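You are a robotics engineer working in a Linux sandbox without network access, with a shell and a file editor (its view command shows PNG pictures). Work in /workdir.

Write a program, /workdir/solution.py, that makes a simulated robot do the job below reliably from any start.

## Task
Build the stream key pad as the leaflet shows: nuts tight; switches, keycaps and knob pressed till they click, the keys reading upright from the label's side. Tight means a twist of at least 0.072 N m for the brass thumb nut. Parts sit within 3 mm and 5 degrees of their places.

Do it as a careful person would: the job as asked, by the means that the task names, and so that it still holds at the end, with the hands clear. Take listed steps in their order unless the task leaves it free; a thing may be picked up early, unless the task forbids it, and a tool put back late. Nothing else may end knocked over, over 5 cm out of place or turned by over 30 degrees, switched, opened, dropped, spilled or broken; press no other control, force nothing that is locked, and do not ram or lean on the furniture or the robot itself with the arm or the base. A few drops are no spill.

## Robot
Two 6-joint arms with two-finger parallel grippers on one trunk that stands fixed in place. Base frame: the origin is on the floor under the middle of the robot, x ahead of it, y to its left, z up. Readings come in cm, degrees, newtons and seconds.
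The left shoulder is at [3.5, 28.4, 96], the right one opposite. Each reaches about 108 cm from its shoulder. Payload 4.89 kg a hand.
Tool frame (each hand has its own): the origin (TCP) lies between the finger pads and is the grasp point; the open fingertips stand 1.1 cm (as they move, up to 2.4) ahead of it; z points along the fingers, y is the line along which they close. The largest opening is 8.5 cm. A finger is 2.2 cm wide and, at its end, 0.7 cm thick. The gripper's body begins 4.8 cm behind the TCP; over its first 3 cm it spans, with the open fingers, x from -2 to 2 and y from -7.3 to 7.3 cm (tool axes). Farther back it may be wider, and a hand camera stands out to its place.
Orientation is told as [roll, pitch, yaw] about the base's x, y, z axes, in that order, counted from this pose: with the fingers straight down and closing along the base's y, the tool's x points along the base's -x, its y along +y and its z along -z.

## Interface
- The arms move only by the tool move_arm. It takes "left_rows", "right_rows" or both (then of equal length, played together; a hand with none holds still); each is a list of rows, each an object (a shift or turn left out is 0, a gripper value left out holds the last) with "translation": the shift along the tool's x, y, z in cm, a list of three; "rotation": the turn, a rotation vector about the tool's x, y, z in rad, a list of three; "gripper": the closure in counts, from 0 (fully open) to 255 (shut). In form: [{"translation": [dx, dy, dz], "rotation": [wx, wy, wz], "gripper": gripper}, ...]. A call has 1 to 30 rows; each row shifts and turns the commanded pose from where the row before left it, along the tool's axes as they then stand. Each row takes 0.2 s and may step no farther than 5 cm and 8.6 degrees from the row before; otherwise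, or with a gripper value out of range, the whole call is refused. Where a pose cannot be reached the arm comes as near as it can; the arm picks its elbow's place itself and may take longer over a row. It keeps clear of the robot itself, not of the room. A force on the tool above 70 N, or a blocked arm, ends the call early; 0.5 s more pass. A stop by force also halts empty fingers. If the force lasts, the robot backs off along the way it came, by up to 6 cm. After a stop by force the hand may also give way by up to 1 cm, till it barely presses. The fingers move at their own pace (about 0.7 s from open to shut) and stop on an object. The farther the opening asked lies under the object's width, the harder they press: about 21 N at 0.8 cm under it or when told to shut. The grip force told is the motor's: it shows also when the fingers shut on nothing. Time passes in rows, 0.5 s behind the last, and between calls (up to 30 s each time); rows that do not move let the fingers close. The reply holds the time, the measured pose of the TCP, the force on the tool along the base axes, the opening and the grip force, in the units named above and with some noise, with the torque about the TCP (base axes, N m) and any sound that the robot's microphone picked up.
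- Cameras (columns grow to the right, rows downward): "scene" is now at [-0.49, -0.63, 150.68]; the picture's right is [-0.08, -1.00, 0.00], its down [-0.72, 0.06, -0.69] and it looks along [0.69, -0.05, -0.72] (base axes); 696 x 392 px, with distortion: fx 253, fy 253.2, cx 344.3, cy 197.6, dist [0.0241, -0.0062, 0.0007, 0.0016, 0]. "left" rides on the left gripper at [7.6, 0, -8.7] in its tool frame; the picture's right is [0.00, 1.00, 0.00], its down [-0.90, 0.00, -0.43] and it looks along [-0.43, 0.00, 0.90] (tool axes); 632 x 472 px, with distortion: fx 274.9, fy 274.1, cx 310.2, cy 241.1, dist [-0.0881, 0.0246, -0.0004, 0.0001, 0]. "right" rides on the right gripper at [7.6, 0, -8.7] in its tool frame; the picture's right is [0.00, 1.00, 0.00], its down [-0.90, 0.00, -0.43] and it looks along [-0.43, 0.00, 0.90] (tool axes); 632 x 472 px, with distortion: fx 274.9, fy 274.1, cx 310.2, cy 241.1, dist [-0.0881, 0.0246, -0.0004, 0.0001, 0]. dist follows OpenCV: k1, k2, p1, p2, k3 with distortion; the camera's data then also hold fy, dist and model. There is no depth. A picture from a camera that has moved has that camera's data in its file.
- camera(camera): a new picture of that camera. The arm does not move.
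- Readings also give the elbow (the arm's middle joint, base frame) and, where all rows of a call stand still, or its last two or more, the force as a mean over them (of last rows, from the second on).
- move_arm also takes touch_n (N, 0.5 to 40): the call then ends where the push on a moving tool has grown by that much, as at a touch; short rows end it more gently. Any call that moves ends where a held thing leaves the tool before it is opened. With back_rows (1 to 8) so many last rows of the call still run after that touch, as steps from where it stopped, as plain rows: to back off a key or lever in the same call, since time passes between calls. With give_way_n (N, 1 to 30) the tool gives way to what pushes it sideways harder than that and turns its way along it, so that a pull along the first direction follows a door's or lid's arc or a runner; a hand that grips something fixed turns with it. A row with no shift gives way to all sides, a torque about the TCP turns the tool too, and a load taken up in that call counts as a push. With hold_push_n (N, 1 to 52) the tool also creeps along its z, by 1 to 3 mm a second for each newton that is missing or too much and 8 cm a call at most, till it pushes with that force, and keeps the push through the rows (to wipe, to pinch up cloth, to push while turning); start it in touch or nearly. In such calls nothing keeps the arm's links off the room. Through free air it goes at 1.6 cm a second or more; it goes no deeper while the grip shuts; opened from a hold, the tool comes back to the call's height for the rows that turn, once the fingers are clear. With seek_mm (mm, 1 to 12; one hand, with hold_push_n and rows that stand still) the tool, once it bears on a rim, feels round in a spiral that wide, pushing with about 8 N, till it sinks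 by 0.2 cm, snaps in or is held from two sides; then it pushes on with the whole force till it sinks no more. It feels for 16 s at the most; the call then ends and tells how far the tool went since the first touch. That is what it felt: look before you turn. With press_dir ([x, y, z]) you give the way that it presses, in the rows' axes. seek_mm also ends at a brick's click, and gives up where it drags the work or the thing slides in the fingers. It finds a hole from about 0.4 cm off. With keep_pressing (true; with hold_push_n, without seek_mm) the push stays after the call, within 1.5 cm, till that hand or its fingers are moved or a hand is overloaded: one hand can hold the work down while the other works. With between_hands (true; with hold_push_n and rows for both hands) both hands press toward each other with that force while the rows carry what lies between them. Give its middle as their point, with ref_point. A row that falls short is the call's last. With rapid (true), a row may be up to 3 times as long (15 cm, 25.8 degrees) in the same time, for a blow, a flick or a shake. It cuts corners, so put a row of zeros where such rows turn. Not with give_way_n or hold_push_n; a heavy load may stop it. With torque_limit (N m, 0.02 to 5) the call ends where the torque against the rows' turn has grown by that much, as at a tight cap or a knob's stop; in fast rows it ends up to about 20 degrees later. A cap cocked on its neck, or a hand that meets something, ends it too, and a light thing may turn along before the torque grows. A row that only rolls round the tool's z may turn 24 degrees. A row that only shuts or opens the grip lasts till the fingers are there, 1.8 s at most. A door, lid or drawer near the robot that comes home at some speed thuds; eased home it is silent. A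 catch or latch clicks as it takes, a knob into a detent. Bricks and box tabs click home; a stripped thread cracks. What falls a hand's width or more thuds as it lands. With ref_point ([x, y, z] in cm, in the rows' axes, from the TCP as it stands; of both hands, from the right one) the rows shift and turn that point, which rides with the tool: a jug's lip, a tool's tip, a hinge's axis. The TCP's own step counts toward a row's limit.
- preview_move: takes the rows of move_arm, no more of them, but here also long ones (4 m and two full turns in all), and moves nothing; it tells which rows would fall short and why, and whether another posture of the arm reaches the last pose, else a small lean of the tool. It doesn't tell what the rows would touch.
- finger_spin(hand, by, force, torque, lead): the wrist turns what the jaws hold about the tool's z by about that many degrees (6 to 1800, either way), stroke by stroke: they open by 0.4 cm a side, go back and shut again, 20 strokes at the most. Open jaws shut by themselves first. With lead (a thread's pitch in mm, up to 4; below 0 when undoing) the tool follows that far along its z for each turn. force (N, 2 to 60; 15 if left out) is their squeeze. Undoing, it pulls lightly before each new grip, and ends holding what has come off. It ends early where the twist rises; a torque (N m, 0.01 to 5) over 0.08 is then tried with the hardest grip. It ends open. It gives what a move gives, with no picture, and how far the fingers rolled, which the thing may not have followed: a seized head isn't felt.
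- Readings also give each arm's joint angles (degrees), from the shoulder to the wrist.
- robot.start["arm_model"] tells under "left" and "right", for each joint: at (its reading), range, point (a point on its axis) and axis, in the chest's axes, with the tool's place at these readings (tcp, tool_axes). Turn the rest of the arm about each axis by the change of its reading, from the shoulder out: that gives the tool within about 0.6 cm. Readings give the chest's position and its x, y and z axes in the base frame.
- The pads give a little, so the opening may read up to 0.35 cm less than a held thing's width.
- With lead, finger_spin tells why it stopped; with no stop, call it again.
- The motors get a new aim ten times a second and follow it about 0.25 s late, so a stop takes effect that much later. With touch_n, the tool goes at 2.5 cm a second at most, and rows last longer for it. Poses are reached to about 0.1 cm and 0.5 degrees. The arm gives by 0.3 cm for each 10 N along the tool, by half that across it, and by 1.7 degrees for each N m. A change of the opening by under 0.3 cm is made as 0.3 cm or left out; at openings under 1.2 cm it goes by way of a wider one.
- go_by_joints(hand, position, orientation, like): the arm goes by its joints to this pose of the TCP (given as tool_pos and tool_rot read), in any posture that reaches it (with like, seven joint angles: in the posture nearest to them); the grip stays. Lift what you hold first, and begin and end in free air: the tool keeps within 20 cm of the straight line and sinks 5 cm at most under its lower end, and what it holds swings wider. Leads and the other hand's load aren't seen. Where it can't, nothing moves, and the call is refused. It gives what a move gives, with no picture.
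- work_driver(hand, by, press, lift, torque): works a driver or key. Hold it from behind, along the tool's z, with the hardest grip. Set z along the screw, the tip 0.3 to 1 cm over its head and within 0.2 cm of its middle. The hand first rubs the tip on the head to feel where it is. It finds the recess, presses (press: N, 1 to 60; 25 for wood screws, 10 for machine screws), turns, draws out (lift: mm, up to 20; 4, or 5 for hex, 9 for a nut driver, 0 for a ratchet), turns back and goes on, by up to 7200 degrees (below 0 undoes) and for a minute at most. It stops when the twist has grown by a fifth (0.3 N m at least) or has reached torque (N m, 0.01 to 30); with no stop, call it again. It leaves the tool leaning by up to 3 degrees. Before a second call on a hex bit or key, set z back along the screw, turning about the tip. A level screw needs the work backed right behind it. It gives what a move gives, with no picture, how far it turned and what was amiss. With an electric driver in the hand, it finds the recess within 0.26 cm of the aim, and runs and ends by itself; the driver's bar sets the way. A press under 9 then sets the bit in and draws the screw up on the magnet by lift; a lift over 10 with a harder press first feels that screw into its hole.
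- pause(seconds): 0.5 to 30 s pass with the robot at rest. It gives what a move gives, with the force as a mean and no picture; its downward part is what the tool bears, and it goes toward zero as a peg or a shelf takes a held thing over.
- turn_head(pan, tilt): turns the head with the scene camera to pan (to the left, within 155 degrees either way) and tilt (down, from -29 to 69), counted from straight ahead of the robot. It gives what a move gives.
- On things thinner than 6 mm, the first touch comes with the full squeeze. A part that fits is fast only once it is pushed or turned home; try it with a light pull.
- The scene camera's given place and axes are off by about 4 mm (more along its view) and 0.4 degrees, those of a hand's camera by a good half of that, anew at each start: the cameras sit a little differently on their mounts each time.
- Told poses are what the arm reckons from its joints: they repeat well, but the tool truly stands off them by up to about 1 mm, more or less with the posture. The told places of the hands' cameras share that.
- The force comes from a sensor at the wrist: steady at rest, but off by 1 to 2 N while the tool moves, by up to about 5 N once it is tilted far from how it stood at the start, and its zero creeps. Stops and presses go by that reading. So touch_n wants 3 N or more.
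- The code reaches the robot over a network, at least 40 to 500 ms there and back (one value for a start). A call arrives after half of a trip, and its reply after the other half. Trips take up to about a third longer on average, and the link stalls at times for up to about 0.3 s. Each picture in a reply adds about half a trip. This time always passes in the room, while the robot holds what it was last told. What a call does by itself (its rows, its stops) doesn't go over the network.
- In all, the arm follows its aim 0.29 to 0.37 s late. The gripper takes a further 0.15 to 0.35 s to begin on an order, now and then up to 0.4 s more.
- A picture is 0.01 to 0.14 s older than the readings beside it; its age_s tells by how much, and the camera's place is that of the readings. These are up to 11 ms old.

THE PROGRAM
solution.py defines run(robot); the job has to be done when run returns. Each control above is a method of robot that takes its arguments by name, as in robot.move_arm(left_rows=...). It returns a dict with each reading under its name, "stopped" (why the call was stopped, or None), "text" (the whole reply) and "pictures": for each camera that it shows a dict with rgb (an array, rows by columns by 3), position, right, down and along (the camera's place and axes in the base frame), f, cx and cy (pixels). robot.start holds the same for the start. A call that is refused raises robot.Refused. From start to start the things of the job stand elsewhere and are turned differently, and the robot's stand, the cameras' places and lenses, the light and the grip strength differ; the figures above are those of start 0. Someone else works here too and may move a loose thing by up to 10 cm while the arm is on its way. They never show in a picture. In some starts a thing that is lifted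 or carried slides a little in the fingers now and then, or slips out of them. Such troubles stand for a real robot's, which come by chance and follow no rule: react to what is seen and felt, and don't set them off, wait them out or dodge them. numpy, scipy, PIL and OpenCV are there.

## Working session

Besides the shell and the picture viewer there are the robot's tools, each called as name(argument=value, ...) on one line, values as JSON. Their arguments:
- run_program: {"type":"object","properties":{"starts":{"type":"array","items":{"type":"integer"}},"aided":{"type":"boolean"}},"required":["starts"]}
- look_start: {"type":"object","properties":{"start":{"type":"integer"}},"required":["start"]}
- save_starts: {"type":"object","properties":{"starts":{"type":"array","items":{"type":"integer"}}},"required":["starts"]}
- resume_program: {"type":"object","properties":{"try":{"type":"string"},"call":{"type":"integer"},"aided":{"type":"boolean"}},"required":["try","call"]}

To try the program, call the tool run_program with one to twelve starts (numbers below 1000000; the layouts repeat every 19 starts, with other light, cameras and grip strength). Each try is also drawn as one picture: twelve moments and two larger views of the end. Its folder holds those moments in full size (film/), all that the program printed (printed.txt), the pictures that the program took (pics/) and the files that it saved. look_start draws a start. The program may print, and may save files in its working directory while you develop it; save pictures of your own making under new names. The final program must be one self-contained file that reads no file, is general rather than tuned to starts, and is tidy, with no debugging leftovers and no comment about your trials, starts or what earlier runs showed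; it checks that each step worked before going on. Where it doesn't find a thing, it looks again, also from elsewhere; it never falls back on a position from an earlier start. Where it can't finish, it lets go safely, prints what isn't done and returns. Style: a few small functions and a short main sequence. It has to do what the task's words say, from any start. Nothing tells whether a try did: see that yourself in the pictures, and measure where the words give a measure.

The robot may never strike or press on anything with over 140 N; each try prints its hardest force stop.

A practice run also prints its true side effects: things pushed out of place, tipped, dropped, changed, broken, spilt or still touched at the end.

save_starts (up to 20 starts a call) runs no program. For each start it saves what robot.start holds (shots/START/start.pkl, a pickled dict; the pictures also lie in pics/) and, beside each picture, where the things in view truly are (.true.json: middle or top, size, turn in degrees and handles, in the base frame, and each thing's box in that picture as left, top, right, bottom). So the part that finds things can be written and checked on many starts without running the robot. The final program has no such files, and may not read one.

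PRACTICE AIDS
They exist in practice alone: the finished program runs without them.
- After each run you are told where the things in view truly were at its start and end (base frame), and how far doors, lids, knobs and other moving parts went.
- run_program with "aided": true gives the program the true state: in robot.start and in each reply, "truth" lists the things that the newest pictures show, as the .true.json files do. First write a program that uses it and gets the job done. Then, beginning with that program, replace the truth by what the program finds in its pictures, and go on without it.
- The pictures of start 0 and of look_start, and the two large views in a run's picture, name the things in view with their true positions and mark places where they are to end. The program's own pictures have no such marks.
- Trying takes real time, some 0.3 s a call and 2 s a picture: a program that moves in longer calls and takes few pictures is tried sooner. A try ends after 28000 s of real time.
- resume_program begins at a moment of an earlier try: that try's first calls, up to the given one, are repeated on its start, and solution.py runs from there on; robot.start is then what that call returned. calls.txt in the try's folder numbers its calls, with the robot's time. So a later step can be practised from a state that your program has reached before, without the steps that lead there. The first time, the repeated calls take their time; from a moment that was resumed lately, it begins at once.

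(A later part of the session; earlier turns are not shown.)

run_program(starts=[126,127,128,129,130,131,132,133], aided=true)

```text
start 126: the program ran to its end; ended at 5453 s after 990 calls; force stops 0; side effects: none; picture: runs/024_start126/film.png
truly, at the start (base frame, cm): stream pad base middle [79.7, -5.6, 74.2], turned 71.0 degrees; pink foam sheet middle [88.4, 13.6, 73.7], turned -88.0 degrees; green circuit board middle [80.5, 13.3, 74.4], turned -88.0 degrees; silver switch plate middle [72.5, 13.0, 73.7], turned -88.0 degrees; brass thumb nut middle [100.2, -5.3, 72.6], turned 106.0 degrees; brass thumb nut middle [92.6, -12.2, 73.3], turned -53.0 degrees; red pad switch middle [72.0, -18.7, 73.5], turned -23.0 degrees; red pad keycap middle [69.6, -13.2, 73.2], turned -73.0 degrees; blue pad switch middle [68.2, -24.4, 73.5], turned -78.0 degrees; blue pad keycap middle [69.0, -1.1, 73.2], turned 139.0 degrees; yellow pad switch middle [69.1, -34.4, 73.5], turned -106.0 degrees; yellow pad keycap middle [63.7, -6.4, 72.8], turned 164.0 degrees; black volume knob middle [95.3, -23.9, 73.5], turned -178.0 degrees; key pad kit board middle [79.7, -7.2, 72.7], turned -88.0 degrees
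truly, at the end (base frame, cm): stream pad base middle [80.1, -5.5, 74.2], turned 70.0 degrees; pink foam sheet middle [80.1, -5.6, 74.3], turned -110.0 degrees; green circuit board middle [80.1, -5.6, 75.4], turned 70.0 degrees; silver switch plate middle [80.1, -5.6, 74.9], turned 70.0 degrees; brass thumb nut middle [82.6, 1.5, 75.8], turned -58.0 degrees; brass thumb nut middle [77.5, -12.5, 75.7], turned -83.0 degrees; red pad keycap middle [69.6, -13.3, 73.2], turned -73.0 degrees; blue pad switch middle [68.2, -24.4, 73.5], turned -78.0 degrees; blue pad keycap middle [69.0, -1.1, 73.2], turned 138.0 degrees; yellow pad keycap middle [63.6, -6.4, 72.5], turned 172.0 degrees; black volume knob middle [95.3, -23.9, 73.5], turned -178.0 degrees
drop
the nut is not between the fingers
drop
the nut does not get tight
the nut does not get tight
the nut does not get tight
the nut does not get tight
the nut does not get tight
the nut does not get tight
the nut does not get tight
the nut does not get tight
the nut does not get tight
the nut does not get tight
the nut does not get tight
giving up on the nut
Not done: mount the nut, mount the red switch, mount the blue switch, mount the yellow switch, mount the red keycap, mount the blue keycap, mount the yellow keycap, mount the knob.

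start 127: the program ran to its end; ended at 2116 s after 1057 calls; force stops 0; side effects: none; picture: runs/024_start127/film.png
truly, at the start (base frame, cm): stream pad base middle [85.4, -7.5, 74.2], turned 43.0 degrees; pink foam sheet middle [84.1, 15.4, 73.7], turned -88.0 degrees; green circuit board middle [76.1, 15.1, 74.4], turned -88.0 degrees; silver switch plate middle [68.1, 14.9, 73.7], turned -88.0 degrees; brass thumb nut middle [81.9, -37.2, 72.6], turned 171.0 degrees; brass thumb nut middle [91.7, -32.9, 72.9], turned 33.0 degrees; red pad switch middle [69.2, -35.4, 73.5], turned 125.0 degrees; red pad keycap middle [69.1, -7.4, 73.2], turned -165.0 degrees; blue pad switch middle [74.8, -29.4, 73.5], turned -78.0 degrees; blue pad keycap middle [65.6, -10.9, 73.2], turned -23.0 degrees; yellow pad switch middle [66.5, -18.7, 73.5], turned -130.0 degrees; yellow pad keycap middle [69.1, -23.2, 73.2], turned -106.0 degrees; black volume knob middle [82.0, -23.4, 73.5], turned 59.0 degrees; key pad kit board middle [75.2, -5.4, 72.7], turned -88.0 degrees
truly, at the end (base frame, cm): stream pad base middle [76.7, -5.6, 74.2], turned 60.0 degrees; pink foam sheet middle [76.7, -5.6, 74.3], turned 60.0 degrees; green circuit board middle [76.8, -5.6, 75.4], turned 60.0 degrees; silver switch plate middle [76.8, -5.6, 74.9], turned 60.0 degrees; brass thumb nut middle [73.0, -12.0, 75.7], turned -110.0 degrees; brass thumb nut middle [80.4, 0.8, 75.7], turned 19.0 degrees; red pad switch middle [75.7, -10.3, 76.0], turned -115.0 degrees; red pad keycap middle [76.5, -10.7, 76.1], turned 65.0 degrees; blue pad switch middle [75.8, -7.4, 75.4], turned -30.0 degrees; blue pad keycap middle [75.8, -7.4, 76.3], turned 60.0 degrees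; yellow pad switch middle [77.0, -5.2, 75.4], turned -30.0 degrees; yellow pad keycap middle [77.0, -5.2, 76.3], turned 60.0 degrees; black volume knob middle [78.9, -2.1, 76.4], turned 73.0 degrees
drop
drop
drop
the red switch is not where it was seen
drop
drop
drop
drop
drop
drop
The key pad is built.

start 128: the program ran to its end; ended at 3937 s after 1964 calls; force stops 0; side effects: none; picture: runs/024_start128/film.png
truly, at the start (base frame, cm): stream pad base middle [71.4, 9.5, 74.2], turned 26.0 degrees; pink foam sheet middle [84.5, 29.5, 73.7], turned -90.0 degrees; green circuit board middle [76.5, 29.5, 74.4], turned -90.0 degrees; silver switch plate middle [68.5, 29.5, 73.7], turned -90.0 degrees; brass thumb nut middle [81.2, -22.5, 72.6], turned -51.0 degrees; red pad switch middle [70.7, -16.6, 73.5], turned 50.0 degrees; red pad keycap middle [69.1, -3.4, 73.2], turned -156.0 degrees; blue pad switch middle [69.1, -12.6, 73.5], turned -140.0 degrees; blue pad keycap middle [80.0, -2.2, 73.2], turned -40.0 degrees; yellow pad switch middle [75.9, -19.0, 73.5], turned 130.0 degrees; yellow pad keycap middle [69.7, -8.4, 73.2], turned -113.0 degrees; black volume knob middle [94.7, -5.6, 72.8], turned -96.0 degrees; key pad kit board middle [75.0, 9.0, 72.7], turned -90.0 degrees
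truly, at the end (base frame, cm): stream pad base middle [72.2, 8.7, 74.2], turned -47.0 degrees; pink foam sheet middle [72.2, 8.7, 74.3], turned 133.0 degrees; green circuit board middle [72.3, 8.8, 75.4], turned -47.0 degrees; silver switch plate middle [72.3, 8.8, 74.9], turned -47.0 degrees; brass thumb nut middle [77.2, 3.3, 75.7], turned -157.0 degrees; brass thumb nut middle [67.1, 14.2, 75.7], turned -46.0 degrees; red pad switch middle [69.1, 12.1, 75.4], turned 43.0 degrees; red pad keycap middle [69.1, 12.1, 76.3], turned -46.0 degrees; blue pad switch middle [70.8, 10.3, 75.4], turned -137.0 degrees; blue pad keycap middle [72.1, 11.7, 75.6], turned -46.0 degrees; yellow pad switch middle [72.5, 8.5, 75.4], turned -136.0 degrees; yellow pad keycap middle [69.7, -8.4, 73.2], turned -113.0 degrees; black volume knob middle [94.7, -5.6, 72.8], turned -96.0 degrees
drop
drop
drop
drop
the fingers missed the yellow switch
drop
the yellow switch is not where it was seen
the yellow switch is not where it was seen
the yellow switch is not where it was seen
something is in the way of the yellow switch
the yellow switch is not where it was seen
the yellow switch is not where it was seen
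the yellow switch is not where it was seen
something is in the way of the yellow switch
the yellow switch is not where it was seen
drop
drop
something is in the way of the blue keycap
something is in the way of the blue keycap
the fingers missed the blue keycap
the fingers missed the blue keycap
something is in the way of the blue keycap
something is in the way of the blue keycap
something is in the way of the blue keycap
something is in the way of the blue keycap
something is in the way of the blue keycap
something is in the way of the blue keycap
something is in the way of the blue keycap
giving up on the blue keycap
Not done: mount the blue keycap, mount the yellow keycap, mount the knob.

start 129: the program ran to its end; ended at 2186 s after 1108 calls; force stops 0; side effects: none; picture: runs/024_start129/film.png
truly, at the start (base frame, cm): stream pad base middle [78.1, 5.6, 74.2], turned 157.0 degrees; pink foam sheet middle [85.0, 24.2, 73.7], turned -91.0 degrees; green circuit board middle [77.0, 24.3, 74.4], turned -91.0 degrees; silver switch plate middle [69.0, 24.4, 73.7], turned -91.0 degrees; brass thumb nut middle [84.6, -20.0, 73.3], turned -70.0 degrees; brass thumb nut middle [89.4, -17.7, 73.3], turned 7.0 degrees; red pad switch middle [57.5, -18.2, 72.7], turned -98.0 degrees; red pad keycap middle [61.3, -13.5, 73.2], turned 123.0 degrees; blue pad switch middle [65.5, -8.2, 73.5], turned 1.0 degrees; blue pad keycap middle [76.2, -26.1, 73.2], turned 5.0 degrees; yellow pad switch middle [67.9, -25.8, 73.5], turned 173.0 degrees; yellow pad keycap middle [60.4, -6.4, 73.2], turned -34.0 degrees; black volume knob middle [89.7, -13.0, 73.5], turned 120.0 degrees; key pad kit board middle [75.2, 3.8, 72.7], turned -91.0 degrees
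truly, at the end (base frame, cm): stream pad base middle [73.8, 4.1, 74.2], turned 150.0 degrees; pink foam sheet middle [73.9, 4.1, 74.3], turned -30.0 degrees; green circuit board middle [73.9, 4.0, 75.4], turned 150.0 degrees; silver switch plate middle [73.8, 4.0, 74.9], turned 150.0 degrees; brass thumb nut middle [67.4, 7.8, 75.8], turned -169.0 degrees; brass thumb nut middle [80.2, 0.4, 75.7], turned -65.0 degrees; red pad switch middle [77.8, 1.7, 75.4], turned 59.0 degrees; red pad keycap middle [77.8, 1.7, 76.3], turned 149.0 degrees; blue pad switch middle [75.6, 2.9, 75.4], turned 59.0 degrees; blue pad keycap middle [75.6, 2.9, 76.3], turned 148.0 degrees; yellow pad switch middle [73.5, 4.2, 75.4], turned 150.0 degrees; yellow pad keycap middle [73.5, 4.2, 76.3], turned 149.0 degrees; black volume knob middle [70.3, 6.1, 76.4], turned 122.0 degrees
drop
drop
drop
drop
something is in the way of the blue switch
drop
drop
drop
drop
drop
The key pad is built.

start 130: the program ran to its end; ended at 1967 s after 856 calls; force stops 0; side effects: none; picture: runs/024_start130/film.png
truly, at the start (base frame, cm): stream pad base middle [77.1, 0.3, 74.2], turned 117.0 degrees; pink foam sheet middle [89.5, 19.5, 73.7], turned -90.0 degrees; green circuit board middle [83.3, 20.5, 74.4], turned 93.0 degrees; silver switch plate middle [73.5, 19.5, 73.7], turned -90.0 degrees; brass thumb nut middle [92.5, -23.4, 73.3], turned -153.0 degrees; brass thumb nut middle [93.4, -7.7, 73.3], turned -126.0 degrees; red pad switch middle [67.3, -6.4, 73.5], turned 14.0 degrees; red pad keycap middle [84.7, -21.3, 73.2], turned 178.0 degrees; blue pad switch middle [69.9, -32.5, 72.8], turned -102.0 degrees; blue pad keycap middle [65.6, -13.1,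 73.2], turned -90.0 degrees; yellow pad switch middle [65.2, -23.6, 73.5], turned 170.0 degrees; yellow pad keycap middle [69.7, -23.4, 73.2], turned -77.0 degrees; black volume knob middle [93.0, -12.1, 73.5], turned 42.0 degrees
truly, at the end (base frame, cm): stream pad base middle [76.9, 0.8, 74.2], turned 116.0 degrees; pink foam sheet middle [76.9, 0.9, 74.3], turned -64.0 degrees; green circuit board middle [76.8, 0.9, 75.4], turned 116.0 degrees; silver switch plate middle [76.9, 0.9, 74.9], turned 116.0 degrees; brass thumb nut middle [83.9, -10.4, 73.6], turned 28.0 degrees; brass thumb nut middle [84.5, -11.5, 73.6], turned 27.0 degrees; red pad switch middle [67.3, -6.4, 73.5], turned 14.0 degrees; red pad keycap middle [84.7, -21.3, 73.2], turned 178.0 degrees; blue pad keycap middle [65.6, -13.1, 73.2], turned -90.0 degrees; yellow pad switch middle [65.2, -23.6, 73.5], turned 170.0 degrees; yellow pad keycap middle [69.7, -23.4, 73.2], turned -77.0 degrees; black volume knob middle [93.0, -12.1, 73.5], turned 42.0 degrees
drop
the nut does not get tight
the nut does not get tight
the nut is not where it was seen
the nut is not where it was seen
the nut is not where it was seen
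the nut is not where it was seen
the nut is not where it was seen
the nut is not where it was seen
the nut is not where it was seen
the nut is not where it was seen
the nut is not where it was seen
giving up on the nut
Not done: mount the nut, mount the nut, mount the red switch, mount the blue switch, mount the yellow switch, mount the red keycap, mount the blue keycap, mount the yellow keycap, mount the knob.

start 131: the program ran to its end; ended at 3391 s after 1686 calls; force stops 0; side effects: none; picture: runs/024_start131/film.png
truly, at the start (base frame, cm): stream pad base middle [86.0, 9.4, 74.2], turned 96.0 degrees; pink foam sheet middle [89.2, 28.0, 73.7], turned -90.0 degrees; green circuit board middle [81.2, 28.0, 74.4], turned -90.0 degrees; silver switch plate middle [73.2, 28.0, 73.7], turned -90.0 degrees; brass thumb nut middle [96.3, 12.3, 72.6], turned -74.0 degrees; brass thumb nut middle [94.8, -23.3, 72.8], turned -108.0 degrees; red pad switch middle [66.5, -12.3, 73.5], turned 96.0 degrees; red pad keycap middle [84.4, -16.3, 73.2], turned 101.0 degrees; blue pad switch middle [78.5, -9.1, 73.5], turned 97.0 degrees; blue pad keycap middle [72.6, -2.0, 73.2], turned -52.0 degrees; yellow pad switch middle [69.9, -20.3, 73.5], turned -111.0 degrees; yellow pad keycap middle [72.4, 7.2, 73.2], turned 7.0 degrees; black volume knob middle [97.9, -10.0, 72.8], turned 164.0 degrees; key pad kit board middle [79.8, 7.5, 72.7], turned -90.0 degrees
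truly, at the end (base frame, cm): stream pad base middle [79.0, 8.4, 74.2], turned 123.0 degrees; pink foam sheet middle [79.0, 8.5, 74.3], turned 124.0 degrees; green circuit board middle [79.0, 8.5, 75.4], turned 123.0 degrees; silver switch plate middle [79.0, 8.3, 74.9], turned 124.0 degrees; brass thumb nut middle [75.0, 14.6, 75.7], turned 101.0 degrees; red pad keycap middle [81.6, 4.5, 76.3], turned 123.0 degrees; blue pad switch middle [80.2, 6.6, 75.4], turned 33.0 degrees; blue pad keycap middle [80.2, 6.6, 76.3], turned 122.0 degrees; yellow pad switch middle [78.8, 8.7, 75.4], turned -146.0 degrees; yellow pad keycap middle [78.8, 8.7, 76.3], turned 123.0 degrees; black volume knob middle [76.8, 11.9, 76.4], turned 151.0 degrees
drop
the nut is not between the fingers
drop
the nut is not between the fingers
the red switch is not where it was seen
drop
drop
drop
drop
drop
drop
the yellow keycap is not where it was seen
the yellow keycap is not where it was seen
the yellow keycap is not where it was seen
the yellow keycap is not where it was seen
the yellow keycap is not where it was seen
the yellow keycap is not where it was seen
the yellow keycap is not where it was seen
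the yellow keycap is not where it was seen
the yellow keycap is not where it was seen
drop
The key pad is built.

start 132: the program ran to its end; ended at 4746 s after 702 calls; force stops 0; side effects: none; picture: runs/024_start132/film.png
truly, at the start (base frame, cm): stream pad base middle [87.4, -0.5, 74.1], turned 141.0 degrees; pink foam sheet middle [85.0, 20.7, 73.7], turned -90.0 degrees; green circuit board middle [77.0, 20.8, 74.4], turned -90.0 degrees; silver switch plate middle [69.0, 20.8, 73.7], turned -90.0 degrees; brass thumb nut middle [91.5, 22.0, 72.6], turned 30.0 degrees; brass thumb nut middle [93.4, -11.5, 72.6], turned -132.0 degrees; red pad switch middle [70.2, -19.9, 73.5], turned -96.0 degrees; red pad keycap middle [61.1, -25.2, 73.2], turned -50.0 degrees; blue pad switch middle [76.6, -22.1, 73.5], turned -118.0 degrees; blue pad keycap middle [60.7, 10.1, 73.2], turned 77.0 degrees; yellow pad switch middle [71.6, -29.1, 73.5], turned 3.0 degrees; yellow pad keycap middle [67.8, 7.0, 73.2], turned 179.0 degrees; black volume knob middle [84.8, -32.5, 72.8], turned 124.0 degrees; key pad kit board middle [75.3, 0.3, 72.7], turned -90.0 degrees
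truly, at the end (base frame, cm): stream pad base middle [75.3, 0.2, 74.2], turned -90.0 degrees; pink foam sheet middle [75.3, 0.3, 74.3], turned -90.0 degrees; green circuit board middle [75.4, 0.3, 75.4], turned -90.0 degrees; silver switch plate middle [75.4, 0.3, 74.9], turned -90.0 degrees; brass thumb nut middle [75.3, 7.6, 75.7], turned 81.0 degrees; brass thumb nut middle [75.3, -7.2, 75.8], turned -12.0 degrees; red pad switch middle [70.1, -19.8, 73.5], turned -96.0 degrees; red pad keycap middle [61.1, -25.2, 73.2], turned -50.0 degrees; blue pad keycap middle [60.7, 10.1, 73.2], turned 77.0 degrees; yellow pad switch middle [71.6, -29.1, 73.5], turned 3.0 degrees; yellow pad keycap middle [67.8, 7.1, 73.2], turned 179.0 degrees; black volume knob middle [84.8, -32.5, 72.8], turned 124.0 degrees
drop
drop
the nut does not get tight
the nut does not get tight
the nut does not get tight
the nut does not get tight
the nut does not get tight
the nut does not get tight
the nut does not get tight
the nut does not get tight
the nut does not get tight
the nut does not get tight
the nut is not between the fingers
giving up on the nut
Not done: mount the nut, mount the red switch, mount the blue switch, mount the yellow switch, mount the red keycap, mount the blue keycap, mount the yellow keycap, mount the knob.

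start 133: the program ran to its end; ended at 4817 s after 690 calls; force stops 0; side effects: none; picture: runs/024_start133/film.png
truly, at the start (base frame, cm): stream pad base middle [79.5, -3.4, 74.2], turned -17.0 degrees; pink foam sheet middle [84.2, 20.1, 73.7], turned -90.0 degrees; green circuit board middle [76.2, 20.1, 74.4], turned -90.0 degrees; silver switch plate middle [68.2, 20.0, 73.7], turned -90.0 degrees; brass thumb nut middle [83.4, -11.8, 73.3], turned -76.0 degrees; brass thumb nut middle [99.4, -25.8, 72.6], turned -15.0 degrees; red pad switch middle [73.2, -16.2, 73.5], turned 133.0 degrees; red pad keycap middle [64.9, 4.1, 73.2], turned 56.0 degrees; blue pad switch middle [68.1, -35.1, 72.8], turned 147.0 degrees; blue pad keycap middle [67.5, -25.0, 73.2], turned 54.0 degrees; yellow pad switch middle [62.6, -9.5, 73.5], turned 128.0 degrees; yellow pad keycap middle [69.1, -11.5, 73.2], turned 38.0 degrees; black volume knob middle [81.2, -23.6, 73.5], turned -9.0 degrees; key pad kit board middle [74.8, -0.4, 72.7], turned -90.0 degrees
truly, at the end (base frame, cm): stream pad base middle [71.9, -1.9, 74.2], turned 15.0 degrees; pink foam sheet middle [71.8, -1.9, 74.3], turned 15.0 degrees; green circuit board middle [71.9, -2.0, 75.4], turned 15.0 degrees; silver switch plate middle [71.9, -2.0, 74.9], turned 15.0 degrees; brass thumb nut middle [79.0, 0.0, 75.8], turned 119.0 degrees; brass thumb nut middle [64.8, -3.9, 75.7], turned -64.0 degrees; red pad switch middle [73.2, -16.2, 73.5], turned 133.0 degrees; red pad keycap middle [65.5, 5.0, 73.2], turned 47.0 degrees; blue pad keycap middle [67.5, -25.0, 73.2], turned 54.0 degrees; yellow pad switch middle [62.7, -9.5, 73.5], turned 128.0 degrees; yellow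 pad keycap middle [69.2, -11.5, 73.2], turned 38.0 degrees; black volume knob middle [81.2, -23.6, 73.5], turned -9.0 degrees
drop
drop
the nut does not get tight
the nut does not get tight
the nut does not get tight
the nut does not get tight
the nut does not get tight
the nut does not get tight
the nut does not get tight
the nut does not get tight
the nut does not get tight
the nut does not get tight
the nut does not get tight
giving up on the nut
Not done: mount the nut, mount the red switch, mount the blue switch, mount the yellow switch, mount the red keycap, mount the blue keycap, mount the yellow keycap, mount the knob.
```

```bash
cd /workdir; for s in 132 133 126 130; do echo == $s; grep -E 'STEP [34]|DROP|grasp|sits|spin|TROUBLE|^down|held' runs/024_start$s/log.txt | sed -n '/STEP 3/,$p' | sed "s/finger_spin{'by': //; s/,'lead': 0.7,'torque'//; s/the twist at the wrist rose to the torque asked for/TIGHT/" | cut -c1-200 | head -$([ $s = 132 ] && echo 36 || echo 28); done
```

```text
== 132
STEP 3 nut call 167 clock 281.10
grasp nut left [91.51, 21.95, 71.97] y0.7 t0.0 cost 12.40 open 3.25 turn None [0.0, 0.0, 3.15, -0.0, 0.0, -0.0]
grasp nut left [84.45, 7.62, 72.64] y47.8 t0.0 cost 0.00 open 3.25 turn 140 [0.0, -0.0, 2.65, -0.0, -0.0, -60.0]
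DROP nut [3.74, -0.7, 0.01, 0.1, 0.1, 0.12]
TROUBLE Failed('drop')
sits nut [0.19, 0.05, 0.29, 0.0, 0.0, -0.0] 0.14 0.00 1
sits nut [-0.21, 0.05, -0.25, -0.0, -0.0, 0.0] 0.27 0.00 1
grasp nut left [70.29, 7.13, 72.65] y-0.5 t0.0 cost 0.02 open 3.25 turn 80 [0.0, 0.0, 2.65, 0.0, -0.0, -0.0]
held [0.04, -0.0, -0.0, 0.0, -0.78, 0.0] 0.73 1.85
down [-0.01, -0.06, -0.35, 0.1, 0.0, 0.02]
  #250 488.9 l 1800: 0.085} [75.45,7.39,77.89] [-0.6,0.5,-170.4] F[0.4,-0.7,0.5] Tz-0.01 w2.83 0.0 fingers rolled: 1060.0 / strokes: 7
  #251 550.6 l 1800: 0.085} [75.41,7.44,77.63] [-0.1,1.0,-170.4] F[0.3,-0.4,-0.1] Tz-0.02 w2.83 0.1 fingers rolled: 900.0 / strokes: 6
  #252 578.1 l 1800: 0.085} [75.39,7.45,77.62] [0.4,0.4,-134.5] F[-0.5,0.4,0.9] Tz0.0 w2.75 0.1 fingers rolled: 144.0 / strokes: 3 / stopped: TIGHT
  #253 591.9 l 90: 0.11} [75.29,7.57,77.59] [0.0,0.1,-147.9] F[0.1,-0.4,0.4] Tz-0.03 w2.88 0.1 fingers rolled: 10.0 / strokes: 2 / stopped: TIGHT
sits nut [0.1, 0.04, -0.07, 0.0, -0.0, -0.0] 0.93 0.91 1
STEP 4 nut call 258 clock 598.00
grasp nut right [93.27, -11.35, 72.12] y-2.4 t0.0 cost 11.40 open 3.25 turn None [-0.44, -0.16, 2.59, 2.62, -14.85, 19.89]
grasp nut right [75.26, -14.63, 72.77] y56.1 t0.0 cost 0.00 open 3.25 turn 140 [0.0, 0.0, 2.65, -0.0, -0.0, -40.0]
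DROP nut [-1.04, -0.12, 0.0, -0.2, -0.2, 0.02]
TROUBLE Failed('drop')
sits nut [0.26, -0.06, -0.14, 0.0, 0.0, 0.0] 0.16 0.00 1
sits nut [0.26, -0.34, -0.06, 0.0, 0.0, -0.0] 0.15 0.00 1
grasp nut right [84.19, -9.03, 72.48] y136.6 t0.0 cost 0.00 open 3.25 turn 220 [0.0, 0.0, 2.65, -0.0, -0.0, -120.01]
held [-0.0, 0.0, -0.0, -0.0, -0.54, -0.0] 0.60 1.89
down [-0.05, -0.05, -0.17, 0.3, 0.1, 0.0]
  #343 804.6 r 1800: 0.085} [75.47,-7.17,78.05] [0.4,-0.7,-139.4] F[-0.3,0.0,-0.2] Tz0.02 w2.88 0.0 fingers rolled: 1050.0 / strokes: 7
  #344 866.4 r 1800: 0.085} [75.45,-7.18,78.46] [-0.3,-0.5,-129.9] F[0.0,0.3,-0.5] Tz0.01 w2.92 0.0 fingers rolled: 890.0 / strokes: 6
  #345 928.1 r 1800: 0.085} [75.59,-7.19,78.54] [-1.1,-0.3,-130.1] F[0.3,0.2,-0.8] Tz0.0 w2.12 0.1 fingers rolled: 900.0 / strokes: 6
  #346 988.6 r 1800: 0.085} [75.59,-7.21,78.55] [-1.1,0.6,-130.6] F[0.0,0.4,-0.7] Tz0.01 w2.12 0.1 fingers rolled: 720.0 / strokes: 5
  #347 1061.5 r 1800: 0.085} [75.49,-7.25,78.56] [-0.6,1.0,-131.2] F[0.3,0.1,-0.6] Tz-0.01 w2.08 0.1 fingers rolled: 900.0 / strokes: 6
TROUBLE Failed('the nut does not get tight')
sits nut [0.05, 0.12, -0.3, -0.0, 0.0, 0.0] 0.60 0.86 1
  #378 1175.6 r 1800: 0.085} [75.37,-7.12,78.02] [0.6,-0.3,-129.7] F[0.3,0.0,-0.3] Tz0.01 w2.83 0.1 fingers rolled: 1040.0 / strokes: 7
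  #379 1237.6 r 1800: 0.085} [75.34,-7.22,78.08] [0.4,-0.8,-129.8] F[0.4,0.2,0.2] Tz0.01 w2.83 0.1 fingers rolled: 900.0 / strokes: 6
  #380 1299.0 r 1800: 0.085} [75.42,-7.17,78.24] [0.5,-0.5,-130.1] F[-0.1,0.2,-0.2] Tz-0.01 w2.83 0.1 fingers rolled: 900.0 / strokes: 6
  #381 1371.5 r 1800: 0.085} [75.39,-7.16,78.19] [0.4,-1.2,-130.1] F[0.2,0.2,0.0] Tz0.01 w2.83 0.0 fingers rolled: 900.0 / strokes: 6
== 133
STEP 3 nut call 167 clock 294.00
grasp nut right [83.46, -11.95, 72.68] y-0.6 t0.0 cost 0.01 open 3.25 turn 340 [0.0, 0.0, 2.65, 0.0, -0.0, 20.0]
DROP nut [-0.09, 0.41, 0.01, 0.2, 0.0, 0.05]
TROUBLE Failed('drop')
sits nut [0.39, 0.1, -0.05, -0.0, 0.0, 0.0] 0.16 0.00 1
sits nut [-0.25, 0.05, -0.16, -0.0, -0.0, 0.0] 0.28 0.00 1
grasp nut right [99.39, -25.94, 71.99] y-1.6 t0.0 cost 11.51 open 3.25 turn None [-0.36, -0.3, 2.59, 5.24, -14.39, 39.77]
grasp nut right [76.43, -9.42, 72.69] y-82.6 t0.0 cost 0.00 open 3.25 turn 260 [0.0, 0.0, 2.65, 0.0, -0.0, 100.01]
held [0.05, 0.0, -0.0, -0.0, -1.25, -0.0] 0.81 1.88
down [0.03, 0.03, -0.24, 0.1, -0.3, 0.03]
  #252 506.7 r 1800: 0.085} [64.71,-3.85,77.9] [0.0,-0.7,-125.2] F[0.0,-1.0,0.1] Tz0.02 w2.88 0.0 fingers rolled: 1040.0 / strokes: 7
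  #253 570.2 r 1800: 0.085} [64.71,-3.87,77.77] [-0.7,-0.4,-124.5] F[-0.1,-0.7,1.1] Tz-0.01 w2.83 0.0 fingers rolled: 900.0 / strokes: 6
  #254 604.8 r 1800: 0.085} [64.7,-3.85,77.74] [0.0,1.0,16.6] F[-0.4,-0.6,1.2] Tz0.0 w2.8 0.0 fingers rolled: 199.0 / strokes: 4 / stopped: TIGHT
  #255 617.6 r 90: 0.11} [64.71,-3.91,77.74] [-0.3,1.0,7.3] F[-0.9,-0.3,0.9] Tz0.0 w2.8 0.1 fingers rolled: 5.0 / strokes: 2 / stopped: TIGHT
sits nut [0.06, 0.05, -0.07, -0.0, -0.0, -0.0] 0.76 0.91 1
STEP 4 nut call 260 clock 622.80
grasp nut left [63.71, 4.2, 72.31] y-83.5 t0.0 cost 3.15 open 3.25 turn 220 [0.0, 0.0, 2.65, 0.0, -0.0, 100.01]
DROP nut [7.7, 1.65, 0.27, 0.22, 0.17, -14.68]
TROUBLE Failed('drop')
sits nut [0.25, 0.0, 0.34, -0.0, 0.0, 0.0] 0.17 0.00 1
sits nut [-0.06, -0.07, 0.26, 0.0, 0.0, 0.0] 0.17 0.00 1
grasp nut left [72.63, 4.57, 72.32] y1.3 t0.0 cost 2.10 open 3.25 turn 0 [-0.0, 0.0, 2.65, -0.0, -0.0, -40.0]
held [0.01, -0.0, -0.0, 0.0, -0.74, 0.0] 0.64 1.88
down [-0.04, -0.04, 0.2, 0.1, -0.1, -0.33]
  #328 806.7 l 1800: 0.085} [78.99,-0.09,77.55] [-0.2,-0.5,-174.0] F[0.0,-0.1,-0.3] Tz0.01 w2.83 0.0 fingers rolled: 1050.0 / strokes: 7
  #329 870.2 l 1800: 0.085} [78.99,-0.12,77.62] [-0.2,-0.3,-173.8] F[-0.5,0.5,0.6] Tz0.01 w2.8 0.0 fingers rolled: 900.0 / strokes: 6
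  #330 933.4 l 1800: 0.085} [79.05,-0.05,77.62] [-0.6,0.2,-173.1] F[-0.3,0.2,0.9] Tz0.0 w2.8 0.0 fingers rolled: 900.0 / strokes: 6
  #331 997.5 l 1800: 0.085} [79.03,-0.1,77.65] [0.0,0.7,-173.1] F[-0.5,0.5,0.2] Tz0.0 w2.8 0.2 fingers rolled: 900.0 / strokes: 6
== 126
STEP 3 nut call 149 clock 293.50
grasp nut right [92.72, -12.19, 72.81] y74.0 t0.0 cost 11.40 open 3.25 turn None [-0.23, 0.4, 2.59, -7.85, -13.6, -59.65]
grasp nut right [78.95, -20.82, 72.79] y-114.3 t0.0 cost 0.00 open 3.25 turn 180 [-0.0, 0.0, 2.65, 0.0, -0.0, 120.01]
DROP nut [-0.92, -0.54, 0.06, -0.4, 0.0, -0.23]
TROUBLE Failed('drop')
sits nut [0.28, 0.04, 0.13, 0.0, 0.0, 0.0] 0.28 0.26 1
sits nut [0.2, 0.07, 0.49, 0.0, 0.0, 0.0] 0.25 0.16 1
grasp nut right [100.23, -5.26, 72.09] y54.0 t0.0 cost 13.40 open 3.25 turn None [-0.78, 0.66, 2.62, -10.47, -28.76, -39.07]
grasp nut right [79.0, -20.81, 72.76] y138.7 t0.0 cost 0.72 open 3.25 turn 0 [0.0, 0.0, 2.65, -0.0, -0.0, -60.0]
held [-0.08, -0.0, -0.0, 0.0, -0.45, -0.0] 0.87 1.88
down [-0.02, 0.04, -1.4, -0.0, 0.1, 0.11]
  #258 522.3 r 1800: 0.085} [77.49,-12.32,79.63] [-0.1,-0.1,41.1] F[0.1,-0.3,0.8] Tz0.02 w0.0 25.0 fingers rolled: 150.0 / strokes: 2 / stopped: the grip shut on nothing
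TROUBLE Failed('the nut is not between the fingers')
sits nut [0.32, -0.15, 0.13, 0.0, 0.0, 0.0] 0.21 0.11 1
sits nut [-0.2, 0.27, -0.21, -0.0, -0.0, -0.0] 0.32 0.01 1
grasp nut right [78.9, -12.98, 75.23] y-2.4 t0.0 cost 1.11 open 3.25 turn 300 [0.0, 0.0, 2.65, -0.0, -0.0, -0.0]
held [-0.04, 0.0, -0.0, -0.0, -0.32, -0.0] 0.91 1.88
down [0.01, 0.07, -0.37, 0.1, -0.1, 0.12]
  #327 710.1 r 1800: 0.085} [77.51,-12.39,77.92] [-0.6,-0.3,-139.1] F[-0.3,-0.3,-0.7] Tz0.01 w2.83 0.1 fingers rolled: 1050.0 / strokes: 7
  #328 771.5 r 1800: 0.085} [77.48,-12.41,77.83] [-0.4,0.2,-139.4] F[0.1,0.2,0.8] Tz0.02 w2.83 0.1 fingers rolled: 900.0 / strokes: 6
  #329 804.8 r 1800: 0.085} [77.56,-12.34,77.82] [0.3,0.6,-6.5] F[0.7,-0.4,0.1] Tz0.01 w2.83 0.1 fingers rolled: 204.0 / strokes: 4 / stopped: TIGHT
  #330 817.1 r 90: 0.11} [77.56,-12.35,77.84] [0.2,0.6,-10.7] F[0.7,-1.0,-0.2] Tz0.01 w2.83 0.2 fingers rolled: 0.0 / strokes: 2 / stopped: TIGHT
sits nut [0.09, 0.03, -0.08, 0.0, -0.0, 0.0] 0.88 0.89 1
STEP 4 nut call 335 clock 824.50
grasp nut right [75.47, -13.93, 72.49] y106.5 t0.0 cost 26.12 open 3.25 turn None [-0.88, 0.74, 2.84, -10.47, -28.76, -39.07]
grasp nut right [87.45, -9.94, 72.52] y135.7 t0.0 cost 0.01 open 3.25 turn 80 [0.0, 0.0, 2.65, -0.0, -0.0, -120.01]
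DROP nut [1.2, 1.54, -0.0, -0.0, 0.3, -0.13]
TROUBLE Failed('drop')
== 130
STEP 3 nut call 145 clock 223.20
grasp nut right [93.31, -7.94, 72.67] y-118.4 t0.0 cost 11.41 open 3.25 turn None [0.36, -0.3, 2.59, 18.3, -6.66, 139.01]
grasp nut right [82.93, -13.1, 72.68] y-2.3 t0.0 cost 0.00 open 3.25 turn 240 [0.0, -0.0, 2.65, 0.0, -0.0, 20.0]
DROP nut [2.67, -0.41, 0.06, 0.5, -0.3, -0.12]
TROUBLE Failed('drop')
sits nut [-0.27, 0.02, 0.28, 0.0, -0.0, -0.0] 0.16 0.00 1
sits nut [-0.02, 0.1, 0.08, 0.0, 0.0, 0.0] 0.14 0.00 1
grasp nut right [76.73, -8.23, 72.37] y138.6 t0.0 cost 4.77 open 3.25 turn 0 [0.0, -0.0, 2.65, -0.0, -0.0, -100.01]
held [0.03, -0.0, -0.0, 0.0, -0.75, 0.0] 0.57 1.89
down [-0.04, -0.04, -0.09, -0.0, 0.1, 0.01]
  #236 430.0 r 1800: 0.085} [80.16,-5.8,77.92] [-0.3,-0.5,-134.9] F[-0.3,0.4,-0.5] Tz-0.01 w2.79 0.0 fingers rolled: 1050.0 / strokes: 7
  #237 490.8 r 1800: 0.085} [80.1,-5.85,77.89] [-0.1,0.1,-135.0] F[0.4,0.0,-0.3] Tz-0.01 w2.79 0.0 fingers rolled: 900.0 / strokes: 6
  #238 551.6 r 1800: 0.085} [80.05,-5.89,77.88] [0.7,-0.5,-135.3] F[0.3,0.3,-0.4] Tz-0.01 w2.79 0.0 fingers rolled: 900.0 / strokes: 6
  #239 612.7 r 1800: 0.085} [80.1,-5.85,77.98] [0.2,-0.5,-135.2] F[0.2,-0.1,-0.6] Tz0.0 w2.79 0.1 fingers rolled: 900.0 / strokes: 6
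  #240 673.2 r 1800: 0.085} [80.21,-5.81,77.95] [0.0,-0.7,-135.8] F[0.8,-0.1,-0.4] Tz0.01 w2.79 0.2 fingers rolled: 900.0 / strokes: 6
TROUBLE Failed('the nut does not get tight')
sits nut [-0.06, 0.03, -0.36, 0.0, 0.0, 0.0] 0.74 0.89 1
sits nut [-0.05, 0.03, -0.36, -0.0, 0.0, 0.0] 0.79 0.85 1
grasp nut right [87.02, -25.8, 72.67] y-1.7 t0.0 cost 0.02 open 3.25 turn 240 [0.0, 0.0, 2.65, 0.0, -0.0, 20.0]
held [0.03, -0.0, -0.0, 0.0, -0.91, 0.0] 0.85 1.79
down [0.0, 0.01, -1.13, 0.2, -0.2, -0.01]
  #293 811.0 r 1800: 0.085} [80.29,-5.96,78.86] [0.2,-0.3,-133.5] F[-0.1,0.4,-1.0] Tz0.0 w2.79 0.1 fingers rolled: 1050.0 / strokes: 7
  #294 871.6 r 1800: 0.085} [80.24,-5.85,78.78] [-0.5,-0.2,-134.0] F[0.5,0.9,-1.0] Tz-0.01 w2.79 0.0 fingers rolled: 900.0 / strokes: 6
  #295 932.5 r 1800: 0.085} [80.07,-5.82,78.74] [-0.9,-0.2,-134.1] F[-0.2,0.1,-0.3] Tz0.01 w2.79 0.2 fingers rolled: 900.0 / strokes: 6
  #296 994.5 r 1800: 0.085} [80.1,-5.68,78.74] [-0.7,0.4,-134.4] F[0.0,0.4,-0.7] Tz-0.01 w2.79 0.1 fingers rolled: 900.0 / strokes: 6
  #297 1055.3 r 1800: 0.085} [80.11,-5.88,78.7] [-0.9,0.7,-134.6] F[0.4,0.8,-0.4] Tz0.02 w2.79 0.1 fingers rolled: 900.0 / strokes: 6
TROUBLE Failed('the nut does not get tight')
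sits nut [-0.03, 0.1, -0.34, 0.0, 0.0, 0.0] 0.62 0.57 1
```

```bash
cd /workdir && echo == 127; grep -E 'STEP|DROP|grasp|sits|TROUBLE|^down|held|pushed|sought|clicked|pressed|^top|place|snap' runs/024_start127/log.txt | sed -n '/STEP 5/,/STEP 9/p' | cut -c1-150 | grep -v -E 'blue|yellow' | head -70
```

```text
== 127
STEP 5 red switch call 334 clock 840.50
place [69.7, -35.67, 73.1] found
grasp red switch right [69.3, -35.26, 72.82] y124.7 t0.0 cost 0.25 open 2.90 turn 90 [-0.0, 0.0, 3.06, -0.0, -0.0, -90.01]
DROP red switch [10.32, -0.6, 0.16, 0.07, 0.07, 10.1]
TROUBLE Failed('drop')
sits red switch [-0.02, -0.02, -0.06, 0.0, -0.0, -0.07] 0.43 0.00 1
sits red switch [0.26, 0.01, -0.82, 0.0, 0.0, -0.38] 0.50 0.00 1
place [69.16, -7.5, 73.1] no
place [86.92, -14.93, 73.1] no
place [69.16, -7.43, 73.52] no
TROUBLE Failed('the red switch is not where it was seen')
sits red switch [-0.03, -0.03, -0.04, 0.0, -0.0, 0.27] 0.41 0.00 1
sits red switch [0.29, 0.03, -0.89, 0.0, 0.0, -1.14] 0.51 0.00 1
place [69.19, -7.53, 73.1] no
place [86.9, -14.93, 73.1] no
place [68.89, -21.69, 73.1] found
grasp red switch right [68.37, -21.62, 74.39] y169.5 t157.0 cost 43.92 open 3.10 turn None [-0.39, 0.7, -1.24, -119.22, -102.66, -6.44]
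place [80.57, -15.9, 73.65] found
grasp red switch right [79.52, -16.25, 73.56] y104.8 t78.3 cost 21.36 open 2.90 turn None [-0.01, 2.02, 1.81, -49.14, -49.29, -79.8]
place [80.45, -15.8, 73.43] found
grasp red switch right [80.15, -15.83, 72.89] y16.0 t0.0 cost 0.84 open 2.90 turn 90 [0.0, -0.0, 3.06, -0.0, -0.0, -90.01]
held [-0.05, 0.0, -0.0, -0.0, 1.94, 0.0] 0.92 1.44
down [0.06, -0.02, -0.39, 0.2, -0.1, -0.01]
pushed 0.18
  #502 1142.8 r {'hold_push_n': 15} [74.48,-9.5,77.81] [0.1,0.1,59.3] F[-4.3,-2.5,15.6] Tz0.01 w1.44 18.3 heard: snap
clicked True 0.08
sits red switch [0.12, -0.03, -0.01, 0.0, 0.0, 0.27] 0.69 0.81 1
place [75.19, -29.68, 73.1] found
TROUBLE Failed('drop')
place [65.89, -11.03, 73.1] no
place [86.92, -14.93, 73.1] no
place [76.46, -7.69, 75.99] found
held [0.04, 0.0, -0.0, -0.0, 0.23, 0.0] 0.83 1.47
down [-0.01, -0.04, -0.09, -0.1, -0.1, 0.12]
pushed 0.05
  #594 1296.7 r {'hold_push_n': 15} [75.76,-7.33,77.67] [0.1,-0.2,59.5] F[-3.7,-2.2,14.2] Tz0.0 w1.47 19.7 heard: snap
clicked True -0.08
place [66.91, -18.89, 73.1] found
TROUBLE Failed('drop')
place [69.38, -23.58, 73.1] no
place [81.7, -6.8, 73.1] found
place [70.77, 0.46, 73.41] found
held [0.04, -0.0, -0.0, -0.0, 0.08, 0.0] 0.88 1.44
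down [-0.03, -0.02, -0.21, -0.2, -0.1, 0.23]
pushed 0.04
  #694 1481.1 l {'hold_push_n': 15} [76.96,-5.27,77.69] [0.1,-0.3,59.5] F[-5.2,3.3,15.8] Tz0.0 w1.44 19.2 heard: snap
clicked True -0.04
STEP 8 red keycap call 702 clock 1489.40
place [69.25, -7.54, 73.1] found
grasp red keycap right [69.17, -7.24, 72.86] y-165.5 t0.0 cost 2.78 open 2.12 turn 0 [0.0, 0.0, 2.55, 0.0, -0.0, 180.01]
DROP red keycap [0.01, 2.61, 0.07, 0.2, 0.1, -0.02]
TROUBLE Failed('drop')
sits red keycap [0.01, 0.01, -0.0, -0.0, 0.0, -0.12] 0.00 0.13 1
sits red keycap [-0.0, 0.0, 0.0, 0.0, 0.0, -0.0] 0.00 0.13 1
place [74.58, -9.38, 75.99] no
place [77.83, -11.75, 73.54] found
grasp red keycap right [77.29, -11.32, 73.88] y157.1 t94.8 cost 21.32 open 3.12 turn None [-2.35, -0.04, 1.56, 95.95, 0.71, -151.29]
place [67.64, -4.21, 73.41] found
grasp red keycap right [67.67, -4.31, 72.87] y-120.0 t0.0 cost 1.41 open 3.12 turn 0 [0.0, 0.0, 2.55, 0.0, -0.0, 180.01]
held [-0.01, -0.0, -0.0, 0.0, 0.51, -0.0] 0.97 1.71
down [-0.01, 0.01, -0.22, -0.1, 0.1, -0.3]
  #799 1663.5 r {'hold_push_n': 6} [74.51,-9.5,78.51] [0.1,0.1,-120.0] F[0.2,-0.2,5.0] Tz0.0 w1.71 18.1 heard: snap
pushed 0.11
clicked True 0.11
sits red keycap [0.07, -0.05, 0.09, 0.0, 0.0, 0.17] 0.96 0.93 1
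```

```bash
cd /workdir && echo == 128; grep -E 'STEP|DROP|grasp|TROUBLE|place|small' runs/024_start128/log.txt | sed -n '/STEP 7/,/STEP 8/p' | grep -vE 'small (red|blue|nut|knob)| 0.00$' | cut -c1-150 | head -48;  grep -E 'STEP|DROP|grasp|TROUBLE' runs/024_start128/log.txt | sed -n '/STEP 9/,$p' | cut -c1-170 | head -14; echo == 131;  grep -E 'STEP|DROP|grasp|TROUBLE|place|small' runs/024_start131/log.txt | sed -n '/STEP 10/,/STEP 11/p' | grep -vE 'small (red|blue|nut|knob)| 0.00$' | cut -c1-150 | sed -n '1,24p'
```

```text
== 128
STEP 7 yellow switch call 546 clock 1273.50
  small yellow switch [75.83, -19.15, 72.75] y129.5 t0.0 0.84
place [76.29, -19.42, 73.1] found
grasp yellow switch right [75.83, -19.15, 72.75] y129.5 t0.0 cost 0.45 open 2.90 turn 90 [0.0, 0.0, 3.06, -0.0, -0.0, -90.01]
TROUBLE Failed('the fingers missed the yellow switch')
  small yellow switch [83.13, -15.36, 72.73] y-146.7 t0.0 0.86
place [83.53, -15.6, 73.1] found
grasp yellow switch right [83.13, -15.36, 72.73] y-146.7 t0.0 cost 0.42 open 2.90 turn 180 [0.0, 0.0, 3.06, 0.0, -0.0, 180.01]
DROP yellow switch [0.01, -4.16, 0.06, 0.4, -0.1, -0.01]
TROUBLE Failed('drop')
  small yellow switch [69.95, -8.44, 73.04] y-108.9 t25.1 0.61
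  small yellow keycap [69.66, -8.53, 72.78] y-113.0 t0.0 1.01
place [69.96, -8.6, 73.1] no
  small yellow switch [94.54, -5.73, 72.19] y104.4 t169.9 0.54
place [93.96, -5.95, 73.1] no
  small yellow switch [69.64, 5.69, 72.61] y39.1 t0.0 0.75
  small yellow keycap [69.96, 5.59, 73.62] y-53.2 t141.2 0.78
place [69.62, 5.64, 73.27] no
  small yellow switch [77.37, 3.03, 75.08] y170.1 t16.0 0.56
place [77.2, 3.47, 75.72] no
  small yellow switch [67.32, 13.89, 74.95] y135.4 t14.3 0.54
place [67.28, 14.18, 75.72] no
TROUBLE Failed('the yellow switch is not where it was seen')
  small yellow switch [69.51, -8.7, 72.95] y68.0 t15.0 0.62
  small yellow keycap [69.64, -8.53, 72.8] y-112.9 t0.0 1.02
place [69.89, -8.79, 73.1] no
  small yellow switch [94.58, -5.82, 72.22] y104.2 t172.4 0.53
place [93.95, -6.13, 73.1] no
  small yellow switch [69.66, 5.68, 72.59] y-141.2 t0.0 0.76
  small yellow keycap [69.96, 5.58, 73.61] y-52.6 t141.8 0.79
place [69.89, 5.65, 73.31] no
  small yellow switch [77.5, 3.15, 75.14] y100.7 t17.1 0.58
place [77.2, 3.5, 75.76] no
  small yellow switch [67.19, 14.02, 75.17] y116.1 t0.0 0.50
place [67.26, 14.2, 75.76] no
TROUBLE Failed('the yellow switch is not where it was seen')
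  small yellow switch [70.04, -8.32, 73.02] y-103.2 t34.5 0.62
  small yellow keycap [69.67, -8.53, 72.77] y-113.0 t0.0 1.03
place [69.93, -8.79, 73.1] no
  small yellow switch [94.59, -5.73, 72.19] y104.9 t173.4 0.52
place [94.02, -5.81, 73.1] no
  small yellow switch [69.67, 5.68, 72.55] y38.9 t0.0 0.75
  small yellow keycap [70.06, 5.4, 73.43] y-43.4 t135.0 0.76
place [69.62, 5.64, 73.29] no
  small yellow switch [77.38, 3.27, 75.13] y-160.1 t0.0 0.51
place [77.21, 3.48, 75.74] no
  small yellow switch [67.19, 14.01, 75.08] y118.1 t0.0 0.48
place [67.14, 14.05, 75.74] no
STEP 9 blue keycap call 1415 clock 2863.90
grasp blue keycap right [79.96, -2.33, 72.81] y-40.5 t0.0 cost 0.64 open 3.12 turn 0 [0.0, 0.0, 2.55, -0.0, -0.0, 0.0]
DROP blue keycap [-0.05, 1.91, -0.12, -0.3, 0.3, 0.25]
TROUBLE Failed('drop')
grasp blue keycap left [71.48, 10.38, 75.43] y-27.7 t137.2 cost 50.88 open 3.12 turn None [-1.48, -0.59, -1.28, 155.87, 7.36, -57.81]
TROUBLE Failed('something is in the way of the blue keycap')
grasp blue keycap left [71.07, 11.05, 75.04] y108.2 t119.5 cost 51.54 open 3.12 turn None [-2.14, 0.73, -0.83, -143.98, 11.63, 81.63]
TROUBLE Failed('something is in the way of the blue keycap')
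grasp blue keycap left [71.22, 10.35, 75.82] y-129.1 t135.0 cost 56.61 open 3.12 turn None [-0.85, 1.63, -1.39, -114.88, 101.14, 59.12]
TROUBLE Failed('the fingers missed the blue keycap')
grasp blue keycap left [71.43, 10.49, 75.56] y-126.8 t87.9 cost 45.07 open 3.12 turn None [-1.41, 2.18, 0.54, -91.03, 48.16, 93.18]
TROUBLE Failed('the fingers missed the blue keycap')
grasp blue keycap left [71.2, 11.06, 75.6] y152.4 t121.6 cost 55.45 open 3.12 turn None [-1.76, -0.34, -0.65, 150.25, 6.79, -83.11]
TROUBLE Failed('something is in the way of the blue keycap')
== 131
STEP 10 yellow keycap call 1036 clock 2245.20
  small yellow keycap [72.44, 7.21, 72.63] y6.4 t0.0 0.96
place [72.33, 7.07, 73.1] found
grasp yellow keycap left [72.44, 7.21, 72.63] y6.4 t0.0 cost 1.35 open 3.12 turn 0 [0.0, 0.0, 2.55, -0.0, -0.0, -0.0]
DROP yellow keycap [0.08, -3.77, 0.05, 0.3, -0.1, 0.3]
TROUBLE Failed('drop')
  small yellow keycap [79.07, 8.38, 75.39] y-142.9 t90.6 0.67
  small yellow switch [78.82, 8.7, 74.51] y33.4 t0.0 0.77
place [78.81, 8.76, 75.77] no
  small yellow keycap [83.1, 2.63, 75.5] y51.0 t97.1 0.63
place [83.04, 2.21, 75.77] no
  small yellow keycap [75.06, 15.01, 76.36] y36.7 t139.0 0.60
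place [75.01, 14.64, 75.77] no
TROUBLE Failed('the yellow keycap is not where it was seen')
  small yellow keycap [79.04, 8.36, 75.42] y-142.0 t91.5 0.66
  small yellow switch [78.83, 8.7, 74.55] y32.9 t0.0 0.79
place [78.81, 8.76, 75.78] no
  small yellow keycap [75.04, 14.72, 76.21] y58.5 t160.2 0.58
place [75.01, 14.64, 75.78] no
  small yellow keycap [83.0, 2.66, 75.97] y4.5 t89.1 0.61
place [83.14, 2.04, 75.78] no
TROUBLE Failed('the yellow keycap is not where it was seen')
  small yellow keycap [79.04, 8.36, 75.43] y-140.8 t91.1 0.65
  small yellow switch [78.83, 8.71, 74.51] y-146.9 t0.0 0.77
```

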